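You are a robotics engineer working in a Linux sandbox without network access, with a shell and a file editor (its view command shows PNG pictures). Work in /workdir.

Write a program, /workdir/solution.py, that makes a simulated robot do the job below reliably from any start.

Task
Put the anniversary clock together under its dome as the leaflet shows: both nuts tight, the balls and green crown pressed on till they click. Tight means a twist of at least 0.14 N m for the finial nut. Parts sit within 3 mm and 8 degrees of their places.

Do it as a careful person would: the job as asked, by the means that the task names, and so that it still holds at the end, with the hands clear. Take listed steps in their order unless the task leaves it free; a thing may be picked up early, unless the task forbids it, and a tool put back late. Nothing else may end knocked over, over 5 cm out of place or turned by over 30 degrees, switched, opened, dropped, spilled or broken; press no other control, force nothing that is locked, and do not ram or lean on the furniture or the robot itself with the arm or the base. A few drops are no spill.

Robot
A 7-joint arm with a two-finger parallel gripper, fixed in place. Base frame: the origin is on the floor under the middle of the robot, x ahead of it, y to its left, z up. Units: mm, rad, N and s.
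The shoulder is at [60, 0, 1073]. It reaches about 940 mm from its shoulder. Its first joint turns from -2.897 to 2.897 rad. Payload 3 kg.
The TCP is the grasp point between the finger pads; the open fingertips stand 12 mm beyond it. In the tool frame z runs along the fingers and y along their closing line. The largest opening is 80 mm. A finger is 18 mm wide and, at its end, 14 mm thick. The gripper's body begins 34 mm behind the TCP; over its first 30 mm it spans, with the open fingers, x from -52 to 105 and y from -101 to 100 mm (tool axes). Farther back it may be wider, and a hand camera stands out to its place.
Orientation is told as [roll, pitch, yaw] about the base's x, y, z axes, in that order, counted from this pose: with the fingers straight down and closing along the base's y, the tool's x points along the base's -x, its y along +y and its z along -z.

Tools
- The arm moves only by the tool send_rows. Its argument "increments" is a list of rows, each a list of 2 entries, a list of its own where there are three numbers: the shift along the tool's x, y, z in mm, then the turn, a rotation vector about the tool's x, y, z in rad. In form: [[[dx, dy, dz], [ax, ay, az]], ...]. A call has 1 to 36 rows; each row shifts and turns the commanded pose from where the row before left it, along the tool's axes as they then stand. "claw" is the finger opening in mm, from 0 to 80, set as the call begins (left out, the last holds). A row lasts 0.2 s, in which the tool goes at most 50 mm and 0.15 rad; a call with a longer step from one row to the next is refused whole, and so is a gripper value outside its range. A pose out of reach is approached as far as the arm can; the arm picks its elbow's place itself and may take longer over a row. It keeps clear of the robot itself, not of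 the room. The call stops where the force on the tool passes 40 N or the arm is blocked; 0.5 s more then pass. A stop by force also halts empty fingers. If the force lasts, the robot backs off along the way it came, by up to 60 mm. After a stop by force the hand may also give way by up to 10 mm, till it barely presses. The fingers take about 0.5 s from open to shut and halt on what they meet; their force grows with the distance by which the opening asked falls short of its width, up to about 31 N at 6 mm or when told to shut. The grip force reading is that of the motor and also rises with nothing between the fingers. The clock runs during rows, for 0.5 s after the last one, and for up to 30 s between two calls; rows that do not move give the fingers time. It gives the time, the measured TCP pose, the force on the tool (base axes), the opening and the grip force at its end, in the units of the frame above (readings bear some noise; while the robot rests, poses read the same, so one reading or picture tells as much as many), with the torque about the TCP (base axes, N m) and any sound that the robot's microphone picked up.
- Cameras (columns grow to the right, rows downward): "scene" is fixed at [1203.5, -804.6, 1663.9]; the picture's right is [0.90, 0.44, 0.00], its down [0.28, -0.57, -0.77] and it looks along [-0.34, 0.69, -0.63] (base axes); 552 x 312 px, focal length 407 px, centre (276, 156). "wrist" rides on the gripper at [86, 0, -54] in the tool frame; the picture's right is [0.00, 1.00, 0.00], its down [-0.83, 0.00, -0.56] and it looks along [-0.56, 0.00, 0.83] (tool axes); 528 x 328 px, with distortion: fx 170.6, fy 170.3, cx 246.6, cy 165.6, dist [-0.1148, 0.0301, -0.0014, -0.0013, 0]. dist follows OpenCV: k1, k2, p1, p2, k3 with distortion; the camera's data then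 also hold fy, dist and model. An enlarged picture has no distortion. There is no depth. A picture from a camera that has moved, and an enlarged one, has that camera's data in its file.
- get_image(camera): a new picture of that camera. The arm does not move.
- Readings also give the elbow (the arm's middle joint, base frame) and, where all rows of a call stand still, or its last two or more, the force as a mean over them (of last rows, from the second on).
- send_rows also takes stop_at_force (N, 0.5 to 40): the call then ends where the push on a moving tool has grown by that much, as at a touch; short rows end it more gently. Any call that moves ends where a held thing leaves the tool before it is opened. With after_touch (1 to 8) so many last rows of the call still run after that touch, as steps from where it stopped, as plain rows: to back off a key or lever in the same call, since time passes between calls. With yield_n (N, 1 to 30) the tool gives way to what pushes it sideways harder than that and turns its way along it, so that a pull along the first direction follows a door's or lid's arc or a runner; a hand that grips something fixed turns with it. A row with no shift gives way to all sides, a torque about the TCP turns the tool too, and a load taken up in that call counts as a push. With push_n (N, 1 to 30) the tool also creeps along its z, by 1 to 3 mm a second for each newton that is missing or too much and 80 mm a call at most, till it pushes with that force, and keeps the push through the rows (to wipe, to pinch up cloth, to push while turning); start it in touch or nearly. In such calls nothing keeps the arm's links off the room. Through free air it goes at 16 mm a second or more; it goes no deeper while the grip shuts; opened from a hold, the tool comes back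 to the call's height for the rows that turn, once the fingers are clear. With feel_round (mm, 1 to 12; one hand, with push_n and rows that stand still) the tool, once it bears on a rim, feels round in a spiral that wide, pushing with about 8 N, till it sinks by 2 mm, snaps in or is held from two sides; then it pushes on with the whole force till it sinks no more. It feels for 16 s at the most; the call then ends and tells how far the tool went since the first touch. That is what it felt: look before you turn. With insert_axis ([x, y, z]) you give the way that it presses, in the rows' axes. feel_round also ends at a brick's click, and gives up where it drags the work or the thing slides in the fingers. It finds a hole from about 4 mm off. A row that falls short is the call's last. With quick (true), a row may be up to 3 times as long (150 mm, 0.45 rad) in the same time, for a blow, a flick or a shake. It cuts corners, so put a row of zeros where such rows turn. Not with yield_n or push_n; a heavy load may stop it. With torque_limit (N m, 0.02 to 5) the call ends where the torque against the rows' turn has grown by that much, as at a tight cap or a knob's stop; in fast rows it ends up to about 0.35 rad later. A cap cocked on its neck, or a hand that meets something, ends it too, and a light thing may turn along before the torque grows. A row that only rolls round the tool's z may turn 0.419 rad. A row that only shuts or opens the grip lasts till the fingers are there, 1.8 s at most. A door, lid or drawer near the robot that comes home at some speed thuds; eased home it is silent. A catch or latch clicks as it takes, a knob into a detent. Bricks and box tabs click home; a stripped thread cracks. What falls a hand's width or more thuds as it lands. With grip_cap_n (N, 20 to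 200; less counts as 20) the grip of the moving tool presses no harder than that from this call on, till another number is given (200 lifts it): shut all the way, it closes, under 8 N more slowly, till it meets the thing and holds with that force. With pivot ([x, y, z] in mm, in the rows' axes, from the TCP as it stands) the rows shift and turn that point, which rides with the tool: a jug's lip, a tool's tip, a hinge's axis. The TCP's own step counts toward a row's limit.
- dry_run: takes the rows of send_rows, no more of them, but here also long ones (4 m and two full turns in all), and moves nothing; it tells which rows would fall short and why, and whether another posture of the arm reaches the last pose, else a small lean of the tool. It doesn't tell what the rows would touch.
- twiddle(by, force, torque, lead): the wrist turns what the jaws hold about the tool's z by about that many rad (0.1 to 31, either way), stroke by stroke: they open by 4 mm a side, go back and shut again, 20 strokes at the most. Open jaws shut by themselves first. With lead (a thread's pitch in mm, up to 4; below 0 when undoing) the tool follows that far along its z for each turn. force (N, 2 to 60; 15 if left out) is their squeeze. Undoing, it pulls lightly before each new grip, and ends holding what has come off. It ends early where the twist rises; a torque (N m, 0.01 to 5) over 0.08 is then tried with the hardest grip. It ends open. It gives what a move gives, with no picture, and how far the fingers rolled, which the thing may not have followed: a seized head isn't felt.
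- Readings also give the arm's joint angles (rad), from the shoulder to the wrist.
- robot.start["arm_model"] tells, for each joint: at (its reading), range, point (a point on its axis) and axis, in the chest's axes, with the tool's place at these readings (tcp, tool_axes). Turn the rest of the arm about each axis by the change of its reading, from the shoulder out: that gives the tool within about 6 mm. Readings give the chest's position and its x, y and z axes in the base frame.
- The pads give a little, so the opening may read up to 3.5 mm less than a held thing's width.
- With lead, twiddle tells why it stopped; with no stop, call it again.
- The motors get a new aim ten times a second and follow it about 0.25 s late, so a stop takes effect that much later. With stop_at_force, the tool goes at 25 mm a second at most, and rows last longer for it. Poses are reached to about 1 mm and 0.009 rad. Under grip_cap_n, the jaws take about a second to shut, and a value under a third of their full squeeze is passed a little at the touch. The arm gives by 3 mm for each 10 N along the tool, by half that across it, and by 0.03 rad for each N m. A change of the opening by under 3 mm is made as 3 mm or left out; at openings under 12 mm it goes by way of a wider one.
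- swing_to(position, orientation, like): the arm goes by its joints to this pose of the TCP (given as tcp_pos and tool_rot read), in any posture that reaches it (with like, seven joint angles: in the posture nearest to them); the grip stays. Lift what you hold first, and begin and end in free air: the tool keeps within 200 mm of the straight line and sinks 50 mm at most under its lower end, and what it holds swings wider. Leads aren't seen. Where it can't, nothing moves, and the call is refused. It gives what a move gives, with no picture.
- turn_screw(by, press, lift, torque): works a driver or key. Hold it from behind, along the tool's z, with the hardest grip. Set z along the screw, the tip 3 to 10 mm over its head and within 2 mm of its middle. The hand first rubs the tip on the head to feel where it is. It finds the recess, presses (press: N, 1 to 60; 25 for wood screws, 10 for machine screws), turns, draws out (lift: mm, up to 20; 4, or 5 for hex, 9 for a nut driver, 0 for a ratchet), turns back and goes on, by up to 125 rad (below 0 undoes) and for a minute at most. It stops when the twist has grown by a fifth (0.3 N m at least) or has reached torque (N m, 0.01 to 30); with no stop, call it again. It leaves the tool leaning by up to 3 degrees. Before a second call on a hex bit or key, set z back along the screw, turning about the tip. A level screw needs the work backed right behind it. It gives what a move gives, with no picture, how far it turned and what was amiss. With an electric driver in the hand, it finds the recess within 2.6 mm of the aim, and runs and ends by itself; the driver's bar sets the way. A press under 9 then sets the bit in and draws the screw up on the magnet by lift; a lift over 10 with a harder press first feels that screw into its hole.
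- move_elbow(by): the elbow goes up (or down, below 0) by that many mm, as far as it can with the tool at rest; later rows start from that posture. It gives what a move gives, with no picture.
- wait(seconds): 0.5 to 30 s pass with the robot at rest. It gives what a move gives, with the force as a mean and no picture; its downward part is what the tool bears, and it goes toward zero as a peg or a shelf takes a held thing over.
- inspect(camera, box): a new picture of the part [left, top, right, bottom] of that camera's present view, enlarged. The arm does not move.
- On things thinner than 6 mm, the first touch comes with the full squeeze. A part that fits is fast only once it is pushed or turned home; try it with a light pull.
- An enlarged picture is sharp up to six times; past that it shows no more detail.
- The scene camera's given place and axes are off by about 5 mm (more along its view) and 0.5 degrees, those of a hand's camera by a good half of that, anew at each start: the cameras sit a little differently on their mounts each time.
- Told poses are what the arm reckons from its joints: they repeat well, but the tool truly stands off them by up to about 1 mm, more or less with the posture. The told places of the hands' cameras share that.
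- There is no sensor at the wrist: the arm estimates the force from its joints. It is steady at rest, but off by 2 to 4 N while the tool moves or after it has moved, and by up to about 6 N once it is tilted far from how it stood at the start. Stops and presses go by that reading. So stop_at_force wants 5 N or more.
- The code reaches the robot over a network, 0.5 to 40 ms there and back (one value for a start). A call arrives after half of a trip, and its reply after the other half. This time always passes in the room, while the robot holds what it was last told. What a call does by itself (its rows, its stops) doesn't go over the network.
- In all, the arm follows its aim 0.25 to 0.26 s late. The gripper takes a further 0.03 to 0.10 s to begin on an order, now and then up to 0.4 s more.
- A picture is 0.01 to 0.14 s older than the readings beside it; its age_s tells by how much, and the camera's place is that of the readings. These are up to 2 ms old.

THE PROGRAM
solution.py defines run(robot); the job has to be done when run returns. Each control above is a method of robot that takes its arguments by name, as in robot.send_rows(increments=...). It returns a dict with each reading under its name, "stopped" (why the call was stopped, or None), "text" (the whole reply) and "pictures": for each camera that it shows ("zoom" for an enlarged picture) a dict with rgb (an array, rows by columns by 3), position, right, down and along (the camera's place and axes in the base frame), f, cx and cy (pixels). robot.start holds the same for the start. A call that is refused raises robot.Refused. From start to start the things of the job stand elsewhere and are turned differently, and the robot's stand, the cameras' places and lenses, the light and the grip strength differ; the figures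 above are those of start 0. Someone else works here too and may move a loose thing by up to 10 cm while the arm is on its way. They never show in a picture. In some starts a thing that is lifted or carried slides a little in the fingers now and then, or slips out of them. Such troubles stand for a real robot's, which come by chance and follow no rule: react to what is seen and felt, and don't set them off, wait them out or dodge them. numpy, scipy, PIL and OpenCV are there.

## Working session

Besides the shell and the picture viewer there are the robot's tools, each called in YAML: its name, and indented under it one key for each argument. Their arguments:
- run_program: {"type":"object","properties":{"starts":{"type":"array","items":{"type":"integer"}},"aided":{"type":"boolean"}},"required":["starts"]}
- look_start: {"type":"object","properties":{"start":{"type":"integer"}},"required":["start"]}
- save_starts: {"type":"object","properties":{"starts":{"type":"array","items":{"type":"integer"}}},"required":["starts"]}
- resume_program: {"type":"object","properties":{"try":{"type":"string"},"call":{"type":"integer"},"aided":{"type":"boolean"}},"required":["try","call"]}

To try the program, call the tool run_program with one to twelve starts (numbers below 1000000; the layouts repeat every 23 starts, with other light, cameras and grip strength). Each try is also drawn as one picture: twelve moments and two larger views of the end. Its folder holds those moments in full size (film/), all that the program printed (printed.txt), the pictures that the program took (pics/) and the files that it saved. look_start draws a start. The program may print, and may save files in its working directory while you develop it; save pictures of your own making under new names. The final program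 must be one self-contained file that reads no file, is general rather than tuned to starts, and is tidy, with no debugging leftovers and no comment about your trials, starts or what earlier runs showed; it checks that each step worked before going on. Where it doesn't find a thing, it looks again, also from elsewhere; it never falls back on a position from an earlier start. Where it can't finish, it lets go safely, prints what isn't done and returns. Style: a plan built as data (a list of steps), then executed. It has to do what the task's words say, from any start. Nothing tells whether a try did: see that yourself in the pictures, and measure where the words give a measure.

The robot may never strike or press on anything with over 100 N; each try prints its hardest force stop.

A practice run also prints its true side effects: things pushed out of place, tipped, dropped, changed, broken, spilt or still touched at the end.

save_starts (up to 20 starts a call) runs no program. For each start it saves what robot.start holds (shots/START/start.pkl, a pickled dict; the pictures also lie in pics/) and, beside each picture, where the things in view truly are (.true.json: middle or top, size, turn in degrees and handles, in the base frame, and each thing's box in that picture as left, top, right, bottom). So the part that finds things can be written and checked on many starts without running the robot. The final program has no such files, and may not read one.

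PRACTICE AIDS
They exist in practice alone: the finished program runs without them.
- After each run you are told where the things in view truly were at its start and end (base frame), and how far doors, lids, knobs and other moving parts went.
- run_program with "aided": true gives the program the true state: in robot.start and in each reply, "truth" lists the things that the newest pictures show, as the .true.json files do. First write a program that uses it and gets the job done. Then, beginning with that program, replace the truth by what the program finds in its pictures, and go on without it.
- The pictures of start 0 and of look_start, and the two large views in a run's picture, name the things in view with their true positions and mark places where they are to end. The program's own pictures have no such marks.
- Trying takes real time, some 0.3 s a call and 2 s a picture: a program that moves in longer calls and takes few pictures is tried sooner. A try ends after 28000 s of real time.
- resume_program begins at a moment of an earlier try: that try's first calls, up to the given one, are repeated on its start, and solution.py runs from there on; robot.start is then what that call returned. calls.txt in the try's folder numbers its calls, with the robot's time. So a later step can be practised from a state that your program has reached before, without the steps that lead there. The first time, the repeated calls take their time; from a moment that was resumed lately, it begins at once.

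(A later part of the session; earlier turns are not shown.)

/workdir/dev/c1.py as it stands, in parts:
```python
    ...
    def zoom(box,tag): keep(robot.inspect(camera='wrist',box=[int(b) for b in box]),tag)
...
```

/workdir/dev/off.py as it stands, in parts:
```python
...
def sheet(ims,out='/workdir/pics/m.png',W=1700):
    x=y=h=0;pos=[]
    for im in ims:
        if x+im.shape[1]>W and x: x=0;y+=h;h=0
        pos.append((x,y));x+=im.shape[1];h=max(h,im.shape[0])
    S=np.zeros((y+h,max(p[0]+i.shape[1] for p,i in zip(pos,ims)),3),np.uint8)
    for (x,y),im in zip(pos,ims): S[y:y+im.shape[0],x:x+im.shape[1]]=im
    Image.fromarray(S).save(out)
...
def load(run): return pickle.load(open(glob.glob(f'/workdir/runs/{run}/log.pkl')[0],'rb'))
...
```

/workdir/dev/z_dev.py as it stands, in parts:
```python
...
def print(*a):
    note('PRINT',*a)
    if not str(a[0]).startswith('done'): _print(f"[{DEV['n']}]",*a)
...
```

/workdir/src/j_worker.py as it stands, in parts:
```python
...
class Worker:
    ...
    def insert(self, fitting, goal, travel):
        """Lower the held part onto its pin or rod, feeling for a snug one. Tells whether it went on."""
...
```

run_program:
  starts: [45,71,72,73,76,79]
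  aided: true

```text
start 45: the program ran to its end; ended at 1448 s after 813 calls; force stops 0; side effects: none; picture: runs/046_start45/film.png
truly, at the start (base frame, mm): clock base middle [601.0, 229.0, 801.0], turned -45.0 degrees; pendulum middle [731.0, 398.0, 769.0], turned -120.0 degrees; pillar foot middle [653.0, 335.0, 746.0], turned 20.0 degrees; clock pillar middle [495.0, 557.0, 771.0], turned 175.0 degrees; pillar foot middle [330.0, 442.0, 750.0], turned -127.0 degrees; clock pillar middle [707.0, 154.0, 771.0], turned 155.0 degrees; clock platform middle [508.0, 144.0, 747.0], turned -39.0 degrees; clock movement middle [831.0, 222.0, 781.0], turned -12.0 degrees; glass dome middle [982.0, 62.0, 860.0], turned -149.0 degrees; pendulum ball middle [416.0, 193.0, 749.0], turned -92.0 degrees; pendulum ball middle [559.0, 555.0, 749.0], turned 72.0 degrees; pendulum ball middle [633.0, 392.0, 749.0], turned -25.0 degrees; pendulum ball middle [410.0, 363.0, 760.0], turned -157.0 degrees; finial nut middle [778.0, 71.0, 749.0], turned -64.0 degrees; clock crown middle [331.0, 489.0, 748.0], turned 9.0 degrees; clock parts board middle [413.0, 343.0, 749.0], turned -47.0 degrees
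truly, at the end (base frame, mm): clock base middle [600.0, 229.0, 801.0], turned -44.0 degrees; pendulum middle [600.0, 229.0, 804.0], turned -44.0 degrees; clock pillar middle [566.0, 263.0, 814.0], turned 145.0 degrees; clock pillar middle [634.0, 196.0, 814.0], turned 155.0 degrees; clock platform middle [601.0, 228.0, 852.0], turned -44.0 degrees; clock movement middle [601.0, 228.0, 891.0], turned -44.0 degrees; glass dome middle [600.0, 228.0, 882.0], turned 2.0 degrees; finial nut middle [566.0, 262.0, 865.0], turned 86.0 degrees; finial nut middle [635.0, 196.0, 865.0], turned -106.0 degrees; clock crown middle [601.0, 228.0, 940.0], turned -107.0 degrees; platform rest middle [714.0, 21.0, 749.0], turned -45.0 degrees
[149] trouble (press ball 2 onto the pendulum): the ball is not where it was
[398] trouble (put foot 1 on its rod): the foot is not where it was
calls 813 pics 296 real 1742s cpu 175s mem 459

start 71: the program ran to its end; ended at 1815 s after 1111 calls; force stops 0; side effects: none; picture: runs/046_start71/film.png
truly, at the start (base frame, mm): clock base middle [642.0, 225.0, 801.0], turned -50.0 degrees; pendulum middle [540.0, 51.0, 769.0], turned 175.0 degrees; pillar foot middle [406.0, 385.0, 746.0], turned -61.0 degrees; clock pillar middle [467.0, 414.0, 771.0], turned -80.0 degrees; pillar foot middle [587.0, 421.0, 746.0], turned 67.0 degrees; clock pillar middle [346.0, 235.0, 782.0], turned -72.0 degrees; clock platform middle [424.0, 134.0, 747.0], turned 96.0 degrees; clock movement middle [752.0, 313.0, 781.0], turned -49.0 degrees; glass dome middle [859.0, 107.0, 860.0], turned -106.0 degrees; pendulum ball middle [187.0, 367.0, 750.0], turned 106.0 degrees; pendulum ball middle [378.0, 522.0, 749.0], turned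 -117.0 degrees; finial nut middle [758.0, -80.0, 749.0], turned -110.0 degrees; finial nut middle [764.0, 15.0, 749.0], turned 43.0 degrees; clock crown middle [545.0, 369.0, 748.0], turned 91.0 degrees; clock parts board middle [341.0, 291.0, 749.0], turned -40.0 degrees
truly, at the end (base frame, mm): clock base middle [642.0, 225.0, 801.0], turned -50.0 degrees; pendulum middle [642.0, 226.0, 804.0], turned -50.0 degrees; clock pillar middle [611.0, 262.0, 814.0], turned -98.0 degrees; clock pillar middle [674.0, 189.0, 814.0], turned -88.0 degrees; clock platform middle [642.0, 225.0, 852.0], turned 131.0 degrees; clock movement middle [641.0, 225.0, 891.0], turned -49.0 degrees; glass dome middle [644.0, 226.0, 882.0], turned -94.0 degrees; pendulum ball middle [626.0, 246.0, 789.0], turned 150.0 degrees; pendulum ball middle [623.0, 209.0, 789.0], turned -149.0 degrees; finial nut middle [611.0, 262.0, 865.0], turned 90.0 degrees; finial nut middle [673.0, 189.0, 865.0], turned -119.0 degrees; clock crown middle [642.0, 225.0, 940.0], turned -127.0 degrees; platform rest middle [679.0, -14.0, 749.0], turned -45.0 degrees
[222] trouble (press ball 2 onto the pendulum): the ball did not go on
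[308] trouble (press ball 2 onto the pendulum): the ball did not go on
[594] trouble (press ball 4 onto the pendulum): the ball did not go on
calls 1111 pics 373 real 2073s cpu 172s mem 457

start 72: the program ran to its end; ended at 1311 s after 769 calls; force stops 0; side effects: none; picture: runs/046_start72/film.png
truly, at the start (base frame, mm): clock base middle [493.0, 502.0, 801.0], turned -47.0 degrees; pendulum middle [378.0, 645.0, 769.0], turned 44.0 degrees; pillar foot middle [354.0, 776.0, 746.0], turned -17.0 degrees; clock pillar middle [144.0, 563.0, 771.0], turned 100.0 degrees; pillar foot middle [424.0, 717.0, 746.0], turned -48.0 degrees; clock pillar middle [132.0, 699.0, 747.0], turned -138.0 degrees; clock platform middle [568.0, 172.0, 751.0], turned 63.0 degrees; clock movement middle [589.0, 398.0, 781.0], turned -37.0 degrees; glass dome middle [818.0, 239.0, 860.0], turned -120.0 degrees; pendulum ball middle [178.0, 496.0, 749.0], turned -154.0 degrees; pendulum ball middle [352.0, 378.0, 749.0], turned 128.0 degrees; pendulum ball middle [260.0, 521.0, 760.0], turned 25.0 degrees; pendulum ball middle [181.0, 723.0, 749.0], turned -44.0 degrees; finial nut middle [347.0, 452.0, 749.0], turned 32.0 degrees; finial nut middle [690.0, 440.0, 749.0], turned -14.0 degrees; clock crown middle [566.0, 613.0, 748.0], turned -146.0 degrees
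truly, at the end (base frame, mm): clock base middle [494.0, 500.0, 801.0], turned -47.0 degrees; pendulum middle [494.0, 501.0, 804.0], turned 131.0 degrees; clock pillar middle [461.0, 536.0, 814.0], turned 65.0 degrees; clock pillar middle [527.0, 466.0, 814.0], turned -75.0 degrees; clock platform middle [493.0, 501.0, 852.0], turned 133.0 degrees; clock movement middle [493.0, 500.0, 891.0], turned -47.0 degrees; glass dome middle [495.0, 500.0, 882.0], turned -92.0 degrees; pendulum ball middle [477.0, 520.0, 789.0], turned -146.0 degrees; pendulum ball middle [475.0, 484.0, 789.0], turned 67.0 degrees; finial nut middle [527.0, 465.0, 865.0], turned -86.0 degrees; finial nut middle [461.0, 535.0, 865.0], turned 144.0 degrees; clock crown middle [493.0, 500.0, 940.0], turned -149.0 degrees; platform rest middle [512.0, 232.0, 749.0], turned -59.0 degrees
calls 769 pics 284 real 1685s cpu 139s mem 446

start 73: the program ran to its end; ended at 1524 s after 923 calls; force stops 0; side effects: none; picture: runs/046_start73/film.png
truly, at the start (base frame, mm): clock base middle [550.0, 413.0, 801.0], turned -48.0 degrees; pendulum middle [473.0, 721.0, 769.0], turned -125.0 degrees; pillar foot middle [434.0, 564.0, 746.0], turned -129.0 degrees; clock pillar middle [184.0, 596.0, 771.0], turned 174.0 degrees; pillar foot middle [447.0, 507.0, 746.0], turned -17.0 degrees; clock pillar middle [146.0, 553.0, 771.0], turned 115.0 degrees; clock platform middle [667.0, 173.0, 765.0], turned -119.0 degrees; clock movement middle [406.0, 352.0, 781.0], turned 48.0 degrees; glass dome middle [909.0, 278.0, 860.0], turned 72.0 degrees; pendulum ball middle [367.0, 378.0, 749.0], turned -41.0 degrees; pendulum ball middle [301.0, 421.0, 749.0], turned 26.0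 degrees; pendulum ball middle [592.0, 603.0, 749.0], turned -70.0 degrees; pendulum ball middle [281.0, 472.0, 749.0], turned -83.0 degrees; finial nut middle [457.0, 317.0, 749.0], turned 41.0 degrees; finial nut middle [506.0, 284.0, 749.0], turned -104.0 degrees; clock crown middle [637.0, 556.0, 748.0], turned 38.0 degrees
truly, at the end (base frame, mm): clock base middle [549.0, 413.0, 801.0], turned -48.0 degrees; pendulum middle [549.0, 414.0, 804.0], turned 42.0 degrees; pillar foot middle [581.0, 378.0, 777.0], turned -148.0 degrees; clock pillar middle [517.0, 449.0, 814.0], turned 142.0 degrees; clock pillar middle [582.0, 378.0, 814.0], turned 80.0 degrees; clock platform middle [549.0, 413.0, 852.0], turned -47.0 degrees; clock movement middle [550.0, 413.0, 891.0], turned 132.0 degrees; glass dome middle [549.0, 413.0, 882.0], turned -170.0 degrees; pendulum ball middle [532.0, 433.0, 789.0], turned -27.0 degrees; pendulum ball middle [567.0, 394.0, 789.0], turned 17.0 degrees; pendulum ball middle [530.0, 396.0, 789.0], turned 94.0 degrees; finial nut middle [582.0, 378.0, 865.0], turned -32.0 degrees; finial nut middle [517.0, 449.0, 865.0], turned 108.0 degrees; clock crown middle [549.0, 413.0, 940.0], turned -128.0 degrees; platform rest middle [629.0, 174.0, 749.0], turned -16.0 degrees
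[513] trouble (put pillar 2 on its rod): the pillar slipped out of the fingers
[789] trouble (press the crown onto the movement): the fingers did not get hold of the crown
[801] trouble (press the crown onto the movement): the crown is not where it was
calls 922 pics 334 real 1856s cpu 159s mem 452

start 76: the program ran to its end; ended at 2506 s after 1489 calls; force stops 0; side effects: none; picture: runs/046_start76/film.png
truly, at the start (base frame, mm): clock base middle [491.0, 623.0, 801.0], turned -138.0 degrees; pendulum middle [377.0, 516.0, 769.0], turned -127.0 degrees; pillar foot middle [315.0, 798.0, 746.0], turned 104.0 degrees; clock pillar middle [324.0, 628.0, 771.0], turned 18.0 degrees; pillar foot middle [367.0, 689.0, 746.0], turned 120.0 degrees; clock pillar middle [338.0, 354.0, 771.0], turned 65.0 degrees; clock platform middle [609.0, 190.0, 747.0], turned -120.0 degrees; clock movement middle [651.0, 537.0, 781.0], turned -83.0 degrees; glass dome middle [724.0, 426.0, 860.0], turned -130.0 degrees; pendulum ball middle [241.0, 736.0, 749.0], turned 143.0 degrees; pendulum ball middle [146.0, 553.0, 749.0], turned 147.0 degrees; pendulum ball middle [207.0, 763.0, 749.0], turned -119.0 degrees; finial nut middle [542.0, 484.0, 749.0], turned -36.0 degrees; finial nut middle [326.0, 439.0, 749.0], turned -151.0 degrees; clock crown middle [245.0, 534.0, 748.0], turned -80.0 degrees; platform rest middle [467.0, 339.0, 749.0], turned -45.0 degrees
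truly, at the end (base frame, mm): clock base middle [491.0, 623.0, 801.0], turned -138.0 degrees; pendulum middle [491.0, 623.0, 804.0], turned -47.0 degrees; clock pillar middle [456.0, 591.0, 814.0], turned 2.0 degrees; clock pillar middle [527.0, 655.0, 814.0], turned -132.0 degrees; clock platform middle [491.0, 623.0, 852.0], turned -138.0 degrees; clock movement middle [491.0, 623.0, 891.0], turned -140.0 degrees; glass dome middle [492.0, 624.0, 882.0], turned -103.0 degrees; pendulum ball middle [509.0, 603.0, 789.0], turned -163.0 degrees; pendulum ball middle [473.0, 642.0, 789.0], turned 164.0 degrees; pendulum ball middle [472.0, 605.0, 789.0], turned 98.0 degrees; finial nut middle [456.0, 590.0, 865.0], turned 153.0 degrees; finial nut middle [527.0, 655.0, 865.0], turned -45.0 degrees; clock crown middle [491.0, 623.0, 940.0], turned -79.0 degrees; platform rest middle [467.0, 339.0, 749.0], turned -45.0 degrees
[716] trouble (press ball 4 onto the pendulum): the ball did not go on
[1002] trouble (press ball 4 onto the pendulum): the ball did not go on
calls 1489 pics 407 real 2499s cpu 177s mem 454

start 79: the program ran to its end; ended at 1284 s after 695 calls; force stops 0; side effects: none; picture: runs/046_start79/film.png
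truly, at the start (base frame, mm): clock base middle [480.0, 524.0, 801.0], turned -132.0 degrees; pendulum middle [260.0, 817.0, 769.0], turned 55.0 degrees; pillar foot middle [399.0, 623.0, 746.0], turned -178.0 degrees; clock pillar middle [300.0, 441.0, 771.0], turned 124.0 degrees; pillar foot middle [470.0, 700.0, 746.0], turned 95.0 degrees; clock pillar middle [47.0, 647.0, 771.0], turned -131.0 degrees; clock platform middle [596.0, 249.0, 751.0], turned 142.0 degrees; clock movement middle [411.0, 780.0, 781.0], turned 36.0 degrees; glass dome middle [799.0, 373.0, 860.0], turned 26.0 degrees; pendulum ball middle [17.0, 725.0, 749.0], turned -75.0 degrees; pendulum ball middle [95.0, 624.0, 749.0], turned -96.0 degrees; pendulum ball middle [285.0, 490.0, 749.0], turned 114.0 degrees; pendulum ball middle [164.0, 764.0, 760.0], turned -128.0 degrees; finial nut middle [468.0, 322.0, 749.0], turned -69.0 degrees; finial nut middle [392.0, 347.0, 749.0], turned 53.0 degrees; clock crown middle [333.0, 653.0, 748.0], turned -135.0 degrees
truly, at the end (base frame, mm): clock base middle [480.0, 523.0, 801.0], turned -133.0 degrees; pendulum middle [480.0, 523.0, 804.0], turned 138.0 degrees; clock pillar middle [513.0, 559.0, 814.0], turned 114.0 degrees; clock pillar middle [447.0, 488.0, 814.0], turned -172.0 degrees; clock platform middle [479.0, 523.0, 852.0], turned -133.0 degrees; clock movement middle [479.0, 523.0, 891.0], turned 47.0 degrees; glass dome middle [480.0, 524.0, 882.0], turned 42.0 degrees; finial nut middle [447.0, 488.0, 865.0], turned 150.0 degrees; finial nut middle [513.0, 558.0, 865.0], turned 140.0 degrees; clock crown middle [479.0, 523.0, 940.0], turned 134.0 degrees; platform rest middle [571.0, 345.0, 749.0], turned -67.0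 degrees
calls 695 pics 229 real 1647s cpu 127s mem 431
```

```bash
cd /workdir && ls pics | head -50; ls; for r in runs/046_*; do echo $r; grep -A30 "held dome" $r/trace.txt | grep "lower ->\|insert ->\|height dome" | cut -c1-120; awk '/held dome/{c=0} /send_rows/{c++} /lower ->/{n=c} END{print "rows calls in last lower", n}' $r/trace.txt; done
```

```text
all_scene.png
m.png
m2.png
__pycache__
dev
mont.py
pics
runs
shots
show_truth.py
solution.py
src
start0
tr.py
runs/046_start45
   # lower -> -0.47 ERR [1.1, -1.8, -0.6] tilt 0/0 yaw 151/2.0
   # insert -> True dome [-0.06, -0.69, -0.47]
   # height dome -1.5 ERR [1.2, -1.3, -0.1] tilt 0/0 yaw 151/2.0
rows calls in last lower 6
runs/046_start71
   # lower -> -0.48 ERR [-1.3, -0.0, -0.7] tilt 0/0 yaw 11/-94.0
   # insert -> True dome [0.1, 0.33, -0.48]
   # height dome 0.5 ERR [-1.1, -0.4, -0.3] tilt 0/0 yaw 10/-94.0
rows calls in last lower 12
runs/046_start72
   # lower -> 0.41 ERR [-0.6, -0.3, 0.2] tilt 0/0 yaw 28/-92.0
   # insert -> True dome [-0.41, -0.92, 0.41]
   # height dome -1.5 ERR [-0.6, 0.3, -0.2] tilt 0/0 yaw 28/-92.0
rows calls in last lower 6
runs/046_start73
   # lower -> -0.48 ERR [-0.2, -0.4, -0.7] tilt 0/0 yaw 117/-170.0
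   # insert -> True dome [0.7, 0.07, -0.48]
   # height dome 0.0 ERR [-0.5, -0.5, -0.2] tilt 0/0 yaw 117/-170.0
rows calls in last lower 6
runs/046_start76
   # lower -> -0.01 ERR [-0.7, -1.7, 1.0] tilt 0/0 yaw 27/-103.0
   # insert -> True dome [0.6, 0.17, -0.01]
   # height dome 1.0 ERR [-1.2, -1.7, 1.1] tilt 0/0 yaw 27/-103.0
rows calls in last lower 10
runs/046_start79
   # lower -> -0.43 ERR [-0.7, 0.3, -0.7] tilt 0/0 yaw 17/42.0
   # insert -> True dome [0.14, -0.55, -0.43]
   # height dome 0.5 ERR [-0.9, 0.3, -0.2] tilt 0/0 yaw 17/42.0
rows calls in last lower 6
```

View /workdir/runs/046_start73/film.png

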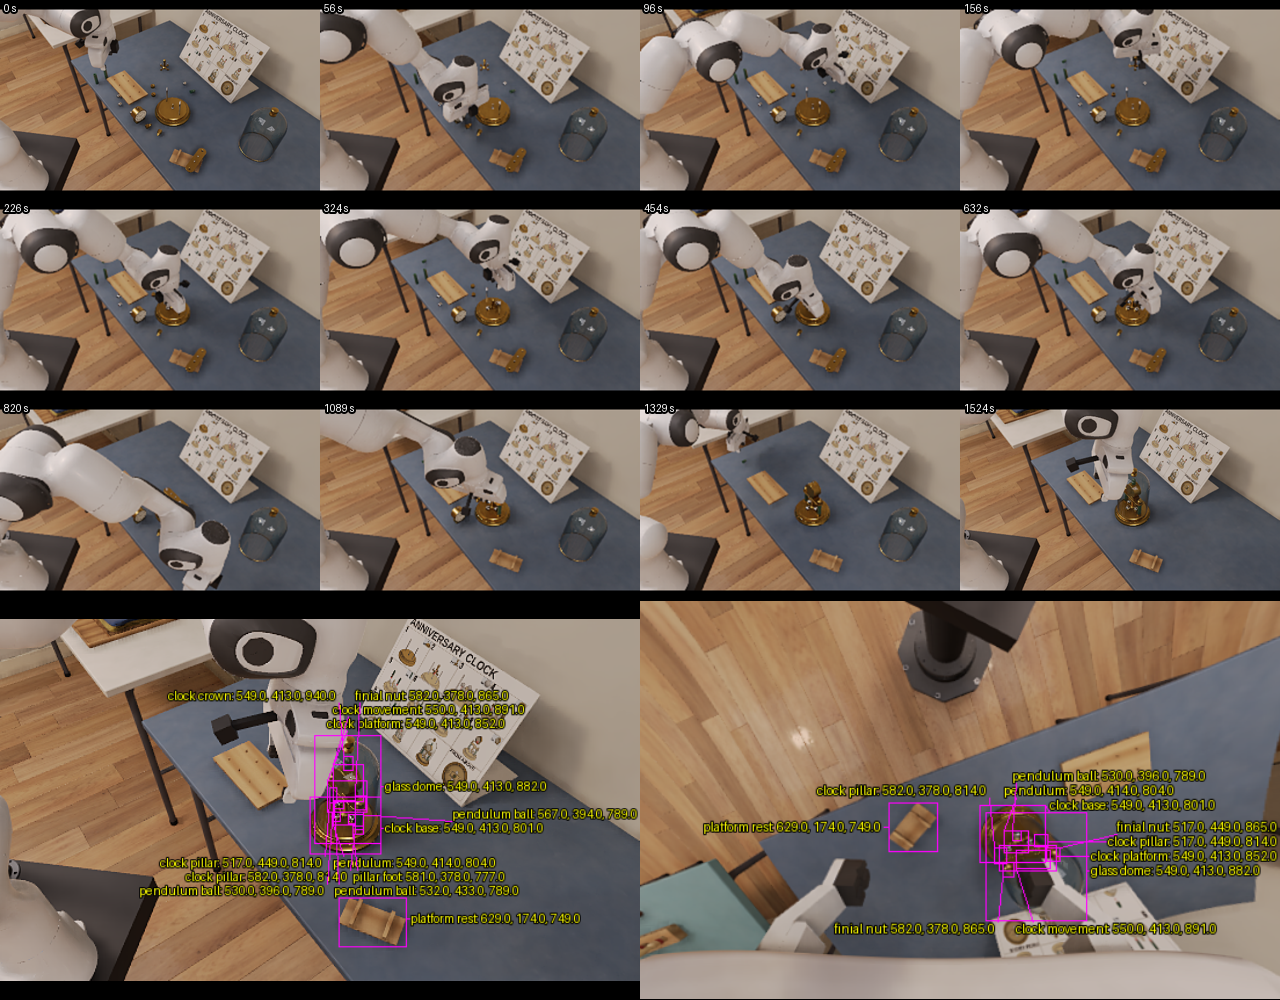

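```bash
cd /workdir; sed -n 20,48p src/b_parts.py
```

```text
def quarter(index):
    return frame(turn=Z * index * np.pi / 2)


BASE_SHAPE = Shape(
    [Lathe([(81.6, 0), (81.6, 8.5), (75, 21.1), (64.75, 21.11), (64.75, 27.4), (61.8, PLINTH_TOP)], smooth=(0, 1, 3)),
     Lathe([(6.2, PLINTH_TOP), (6.2, 33.8)], smooth=(0,)), pin(2.2, 33.8, 60)]
    + [Lathe([(3, PLINTH_TOP), (3, 105), (3, ROD_TOP - 1.2), (1.8, ROD_TOP)], frame(X * side * ROD_X), smooth=(0, 2))
       for side in (-1, 1)], step=2.0)
PENDULUM_SHAPE = Shape(
    [Lathe([(10, 0), (10, 5.7), (5.2, 9.9), (5.2, 40), (7.35, 43.1), (7.35, 52.6), (3, 57.8)], smooth=(0, 3))]
    + [solid for k in range(4) for solid in (
        Lathe([(5.95, 0), (5.95, 4.9)], quarter(k) @ frame(X * PIN_CIRCLE)),
        pin(2.25, 4.9, 14.3, *level(k * np.pi / 2)[:2] * PIN_CIRCLE),
        Prism(rectangle(7, 3.05, (15, 0)), 0.5, 3.5, quarter(k)))], step=1.0)
BALL_SHAPE = Shape([Sphere(9.8, frame(Z * 8.3))], step=0.5)
LOOSE_BALL_SHAPE = Shape(BALL_SHAPE.solids, [Horizon(*BALL_SHAPE.solids)], step=0.5)
BALL_MOUTH = ((5.9, 8.2), (4.1, 8.2), (2.7, 6.7))
FOOT_SHAPE = Shape([Lathe([(10.5, 0), (10.5, 12)])], [Rings([(5.35, 0), (5.35, 12)])], step=0.8)
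PILLAR_SHAPE = Shape([Lathe([(7.9, 0), (7.9, 62)])], [Rings([(5.3, 0), (5.3, 62)])], step=1.0)
PLATFORM_SHAPE = Shape([Prism(stadium(60, 17), 0, 4.1), pin(2.45, 4.1, 14, -13), pin(2.45, 4.1, 14, 13)],
                       [Rings([(4.3, 0), (4.3, 4.1)], frame(X * side * ROD_X)) for side in (-1, 1)], step=1.5)
NUT_SHAPE = Shape([Lathe([(9.55, 0), (9.55, 12.9), (5.4, 15.9), (6.9, 20.9), (1.3, 30)])], [Rings([(4.55, 0)])], step=0.7)
MOVEMENT_SHAPE = Shape(
    [Lathe([(29, -15.9), (30, -14.9), (30, 11.2), (31.8, 11.3), (31.8, 15.7), (29.1, 16.9)],
           frame(Z * 41, X * np.pi / 2), smooth=(2,)),
     Prism(rectangle(23.5, 14.4), 0, 12), Lathe([(7, 70), (7, 74)], smooth=(0,)), pin(2.4, 74, 82.2)], step=1.5)
CROWN_SHAPE = Shape([Lathe([(8.45, 0), (8.45, 11.1), (4.2, 13.2)], smooth=(2,)), Sphere(7.25, frame(Z * 19.3)),
                     Lathe([(3, 25.6), (0.4, 31.2)], smooth=(0, 1))], [Rings([(3.9, 0)])], step=0.7)
```

```bash
cd /workdir && ls runs | head -12; ls runs/00[1-6]*/pics 2>/dev/null | head -60
```

```text
002_start1
003_start1
005_start1
006_start1
007_start1
008_start1
009_start1
010_start0
010_start7
011_start5
012_start5
013_start11
runs/002_start1/pics:
000_scene.json
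000_scene.png
000_wrist.json
000_wrist.png

runs/003_start1/pics:
000_scene.json
000_scene.png
000_wrist.json
000_wrist.png
001_zoom.json
001_zoom.png
002_zoom.json
002_zoom.png
003_zoom.json
003_zoom.png
004_zoom.json
004_zoom.png
005_zoom.json
005_zoom.png
006_zoom.json
006_zoom.png
007_zoom.json
007_zoom.png
008_zoom.json
008_zoom.png
009_zoom.json
009_zoom.png
010_zoom.json
010_zoom.png
011_zoom.json
011_zoom.png
012_zoom.json
012_zoom.png
013_zoom.json
013_zoom.png
014_zoom.json
014_zoom.png

runs/005_start1/pics:
000_scene.json
000_scene.png
000_wrist.json
000_wrist.png
031_wrist.json
031_wrist.png
033_wrist.json
033_wrist.png
036_wrist.json
036_wrist.png
038_wrist.json
038_wrist.png
039_zoom.json
039_zoom.png
041_zoom.json
041_zoom.png
044_zoom.json
044_zoom.png
047_zoom.json
```

```bash
cd /workdir && python3 -c "
import glob,sys
sys.path.insert(0,'dev')
from off import *
fs=sorted(glob.glob('runs/003_start1/pics/*zoom.png'))
ims=[cv2.resize(np.array(Image.open(f).convert('RGB')),None,fx=.5,fy=.5,interpolation=cv2.INTER_AREA) for f in fs];print(ims[0].shape,len(ims));sheet(ims,W=1700)"
```

```text
(156, 276, 3) 14
```

View /workdir/pics/m.png

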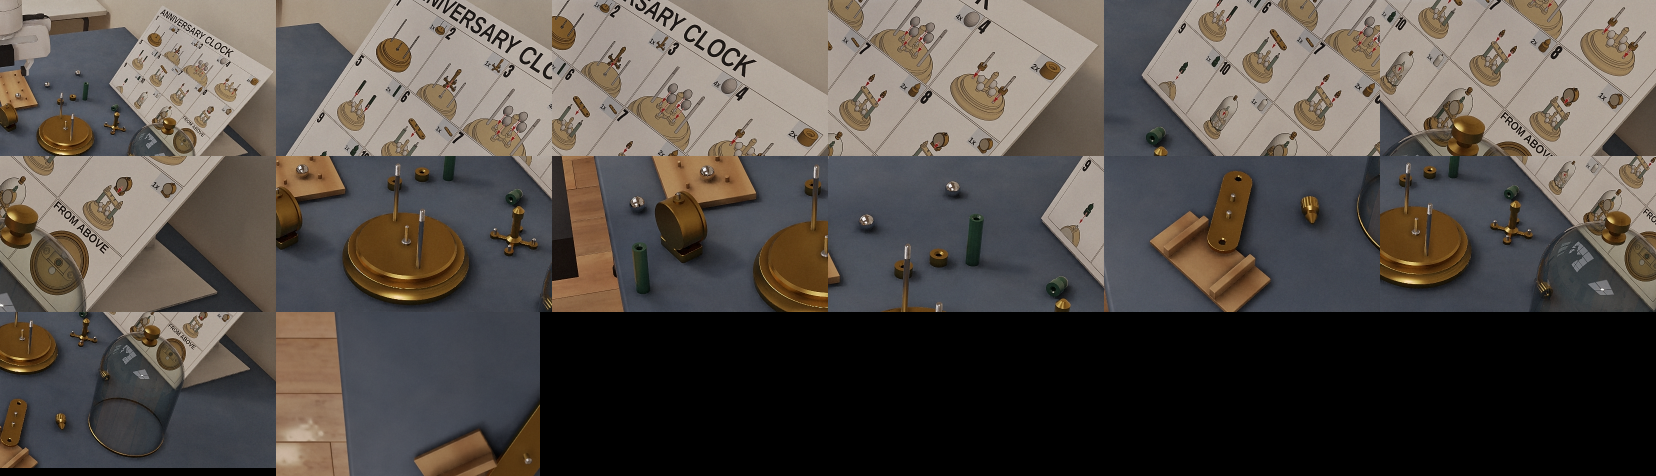

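```bash
cd /workdir && python3 -c "
import glob,json,os
for s in range(23):
    fs=glob.glob(f'shots/{s}/pics/*scene.true.json')+glob.glob(f'shots/{s}/*scene.true.json')
    if not fs: print(s,'none');continue
    T=json.load(open(fs[0]));T=T if isinstance(T,list) else T.get('things',T)
    d={t['name']:t for t in T}
    print(s,[(n[6:],d[n]['centre'][:2],d[n]['yaw']) for n in('clock base','clock leaflet','clock movement') if n in d])
"
```

```text
0 [('base', [721.0, 271.0], 122.0), ('movement', [638.0, 118.0], 69.0)]
1 [('base', [300.0, 490.0], 0.0), ('movement', [213.0, 340.0], -156.0)]
2 [('base', [642.0, 225.0], -50.0), ('movement', [752.0, 313.0], -49.0)]
3 [('base', [493.0, 502.0], -47.0), ('movement', [589.0, 398.0], -37.0)]
4 [('base', [550.0, 413.0], -48.0), ('movement', [406.0, 352.0], 48.0)]
5 [('base', [580.0, 199.0], 85.0), ('movement', [361.0, -266.0], 60.0)]
6 [('base', [417.0, 531.0], -70.0), ('movement', [608.0, 479.0], -32.0)]
7 [('base', [491.0, 624.0], -138.0), ('movement', [651.0, 537.0], -83.0)]
8 [('base', [212.0, 432.0], 91.0), ('movement', [490.0, 402.0], -168.0)]
9 [('base', [479.0, 362.0], -52.0), ('movement', [638.0, 314.0], -101.0)]
10 [('base', [480.0, 524.0], -132.0), ('movement', [411.0, 780.0], 36.0)]
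11 [('base', [499.0, 503.0], -60.0), ('movement', [622.0, 370.0], 77.0)]
12 [('base', [662.0, 215.0], 34.0), ('movement', [810.0, 277.0], 49.0)]
13 [('base', [679.0, -282.0], -179.0), ('movement', [394.0, -420.0], -52.0)]
14 [('base', [556.0, 238.0], -49.0), ('movement', [571.0, 424.0], 61.0)]
15 [('base', [540.0, 250.0], -90.0), ('movement', [474.0, -53.0], -27.0)]
16 [('base', [458.0, 543.0], -86.0), ('movement', [614.0, 320.0], -135.0)]
17 [('base', [510.0, 550.0], 160.0), ('movement', [635.0, 459.0], 43.0)]
18 [('base', [642.0, -400.0], -85.0), ('movement', [578.0, -545.0], 178.0)]
19 [('base', [474.0, 409.0], -43.0), ('movement', [440.0, 252.0], 134.0)]
20 [('base', [523.0, 349.0], 149.0), ('movement', [619.0, 452.0], -65.0)]
21 [('base', [506.0, 107.0], 28.0), ('movement', [744.0, 107.0], 78.0)]
22 [('base', [601.0, 229.0], -45.0), ('movement', [831.0, 222.0], -12.0)]
```

```bash
cd /workdir && cat dev/slips.py; python3 dev/slips.py 34 2>&1 | cut -c1-200 | tail -50
```

```text
import glob,re,sys,collections
for f in sorted(glob.glob('/workdir/runs/0*/trace.txt')):
    if int(f.split('/')[-2][:3])<int(sys.argv[1]): continue
    L=open(f).read().split('\n');last=None;takes=0;out=[];z0=None;nuts=[]
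    for i,l in enumerate(L):
        if '# move' in l and 'None' not in l: mv=l
        if "'claw': 0.0" in l and 'send_rows' in l:
            m=re.search(r'-> ([\d.]+) \[(.*?)\]',l);t0=float(m[1]);z0=eval(m[2])[2];takes+=1
            last=globals().get('mv','')
            if 'move nut' in last and 'w0.0' not in l: nuts.append(last.split("'in tool', ")[-1][:-1])
        if 'left the tool' in l and not l.startswith('   #'):
            m=re.search(r'-> ([\d.]+) \[(.*?)\]',l)
            out.append(f"   {l.split()[0]} {l.split()[1]} dt {float(m[1])-t0:.1f} dz {eval(m[2])[2]-z0:.0f} {last.split()[2]} {last.split(chr(39)+'take z'+chr(39))[-1][:22]} {last.split(chr(39)+'in tool')[-1]}")
    print(f.split('/')[-2],takes,sorted(set(nuts)));print('\n'.join(out)) if out else 0
040_start21 25 ['[-17.3, 0.4, 18.0]', '[-5.2, 0.2, 8.3]', '[-6.2, 0.0, 9.2]', '[-6.2, 0.2, 7.2]', '[-6.4, 0.0, 7.0]']
040_start22 24 ['[-6.2, -0.2, 7.1]', '[-6.4, 0.0, 7.0]', '[6.2, 0.0, 9.2]', '[6.4, -0.2, 8.4]']
   469 send_rows dt 1.3 dz 42 pillar , [0.0, 0.0, -1.0], 'p ', [0.0, 0.0, 56.5])
040_start7 30 ['[-6.4, 0.0, 7.0]', '[-6.4, 0.3, 7.3]', '[5.5, 0.0, 10.7]', '[6.2, 0.3, 10.8]']
   60 send_rows dt 1.2 dz 36 movement , [0.25, -0.07, -0.97] ', [21.1, 0.0, 86.9])
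   439 send_rows dt 1.4 dz 50 ball , [-0.01, -0.31, -0.95 ', [-2.6, 0.0, 15.9])
041_start0 28 ['[-5.9, 0.1, 7.7]', '[-6.4, 0.0, 7.0]', '[0.7, -14.5, 8.0]', '[6.4, 0.0, 7.0]']
041_start11 24 ['[-5.7, 0.1, 7.3]', '[-6.4, 0.0, 7.0]', '[-6.8, -0.0, 8.3]']
041_start13 25 ['[-6.1, 0.7, 6.4]', '[-6.4, 0.0, 7.0]', '[-7.2, -0.1, 7.1]', '[-7.5, -0.1, 8.4]']
   723 send_rows dt 1.8 dz 51 dome , [0.5, -0.5, -0.71],  ', [162.6, -0.0, 166.1])
041_start14 22 ['[-6.2, 0.1, 8.2]', '[-6.3, 0.0, 8.2]', '[-6.4, 0.0, 7.0]']
041_start6 20 ['[-5.1, 0.0, 8.4]', '[-6.2, 0.0, 9.2]', '[5.4, -0.1, 6.8]', '[6.4, 0.0, 7.0]']
041_start9 24 ['[-5.8, -0.1, 7.5]', '[-6.0, -0.0, 7.1]', '[-6.4, 0.0, 7.0]']
042_start12 22 ['[5.4, -0.1, 7.3]', '[6.2, 0.0, 9.2]', '[6.4, -0.1, 8.9]', '[6.4, 0.0, 7.0]']
042_start16 0 []
042_start17 24 ['[-6.4, 0.0, 7.0]', '[-6.8, 0.1, 6.7]', '[-6.9, 0.0, 8.0]']
042_start19 22 ['[-5.0, 0.0, 9.5]', '[-6.2, 0.0, 9.2]', '[6.4, -0.0, 7.6]', '[6.4, 0.0, 7.0]']
042_start29 23 ['[-6.0, 0.1, 8.8]', '[-6.2, 0.0, 9.2]', '[6.4, 0.0, 7.0]', '[6.5, 0.1, 7.6]']
042_start43 22 ['[-5.5, 0.0, 10.7]', '[-6.0, -0.1, 10.8]', '[-6.4, 0.0, 7.0]', '[-6.5, 0.0, 6.8]']
043_start16 23 ['[-6.4, 0.0, 7.0]', '[-6.5, -0.1, 6.8]', '[6.4, 0.0, 7.0]', '[6.5, -0.1, 7.4]']
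043_start24 26 ['[-0.0, 15.0, 8.0]', '[-20.0, 0.8, 5.0]', '[-6.2, 0.0, 9.2]', '[-6.5, -0.1, 9.7]', '[5.7, -0.1, 8.3]', '[6.4, 0.0, 7.0]']
043_start30 28 ['[-6.4, -0.1, 7.1]', '[-6.4, 0.0, 7.0]', '[5.5, 0.0, 10.7]', '[5.6, -0.1, 11.8]']
043_start33 16 []
   490 swing_to dt 3.0 dz 102 platform , [-0.02, 0.06, -1.0], ', [0.0, 0.0, 14.5])
   542 send_rows dt 20.1 dz 117 platform , [-0.03, 0.05, -1.0], ', [0.0, 0.0, 20.5])
043_start38 41 ['[-6.4, 0.0, 7.0]', '[-7.2, 0.2, 8.0]', '[5.2, 0.3, 11.6]', '[5.5, 0.0, 10.7]']
   464 send_rows dt 1.4 dz 50 ball , [-0.17, 0.04, -0.98] ', [-1.4, 0.0, 15.7])
   729 swing_to dt 2.4 dz 50 ball , [-0.17, -0.04, -0.98 ', [-1.4, -0.0, 15.7])
   1682 send_rows dt 1.5 dz 50 foot , [0.35, 0.35, -0.87], ', [-3.7, 0.0, 15.5])
043_start41 26 ['[-6.2, -0.4, 6.3]', '[-6.4, 0.0, 7.0]', '[-7.2, 0.0, 7.5]', '[6.4, 0.0, 7.0]']
044_start25 26 ['[-6.4, 0.0, 7.0]', '[-6.7, -0.1, 7.1]', '[6.4, 0.0, 7.0]', '[6.5, -0.0, 7.2]']
044_start26 36 ['[-6.0, -0.0, 6.7]', '[-6.3, -0.1, 7.0]', '[-6.4, 0.0, 7.0]']
   303 send_rows dt 1.4 dz 50 ball , [-0.17, 0.0, -0.98], ', [1.4, -0.0, 15.7])
044_start27 24 ['[-5.4, -0.1, 7.9]', '[-6.0, -0.1, 8.0]', '[-6.2, 0.0, 9.2]', '[-6.4, 0.0, 7.0]', '[0.4, -14.8, 8.0]']
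044_start33 25 ['[-5.8, -0.0, 9.3]', '[-5.9, -0.1, 6.9]', '[-6.2, 0.0, 9.2]', '[-6.4, 0.0, 7.0]']
   456 send_rows dt 1.4 dz 50 pillar , [0.0, 0.0, -1.0], 'p ', [0.0, 0.0, 56.5])
   647 swing_to dt 3.1 dz 85 nut , [-0.16, -0.21, -0.97 ', [-6.2, 0.0, 9.2])
044_start44 28 ['[-17.3, 0.4, 18.0]', '[-5.1, -0.2, 9.0]', '[-6.2, 0.0, 9.2]', '[-6.4, 0.0, 7.0]', '[-6.5, -0.2, 7.6]']
   210 swing_to dt 4.4 dz 149 ball , [-0.12, 0.12, -0.98] ', [-1.4, -0.0, 15.7])
   547 swing_to dt 5.9 dz 164 foot , [0.0, 0.0, -1.0], 'p ', [0.0, 0.0, 15.5])
   684 swing_to dt 6.1 dz 167 platform , [0.0, 0.0, -1.0], 'p ', [0.0, 0.0, 14.5])
044_start45 20 []
   1018 swing_to dt 53.0 dz 112 foot , [0.0, 0.0, -1.0], 'p ', [0.0, 0.0, 15.5])
046_start45 23 ['[-4.9, -0.0, 8.6]', '[-6.2, 0.0, 9.2]', '[-6.4, 0.0, 7.0]', '[-7.2, -0.0, 6.6]']
046_start71 26 ['[-6.4, 0.0, 7.0]', '[-6.5, -0.0, 6.7]', '[6.4, -0.0, 7.1]', '[6.4, 0.0, 7.0]']
046_start72 23 ['[-5.1, 0.0, 5.7]', '[-6.0, 0.0, 7.1]', '[-6.4, 0.0, 7.0]']
046_start73 28 ['[-5.3, 0.1, 8.4]', '[-6.2, 0.0, 9.2]', '[0.4, -14.8, 8.0]', '[5.5, 0.1, 7.8]', '[6.4, 0.0, 7.0]']
   513 send_rows dt 1.4 dz 49 pillar , [0.0, 0.0, -1.0], 'p ', [0.0, 0.0, 56.5])
046_start76 35 ['[-5.8, -0.0, 7.1]', '[-6.4, 0.0, 7.0]', '[5.5, 0.0, 10.7]', '[5.9, -0.0, 11.4]']
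046_start79 22 ['[-4.6, 0.0, 8.2]', '[-5.2, -0.0, 7.0]', '[-6.2, 0.0, 9.2]', '[-6.4, 0.0, 7.0]']
```

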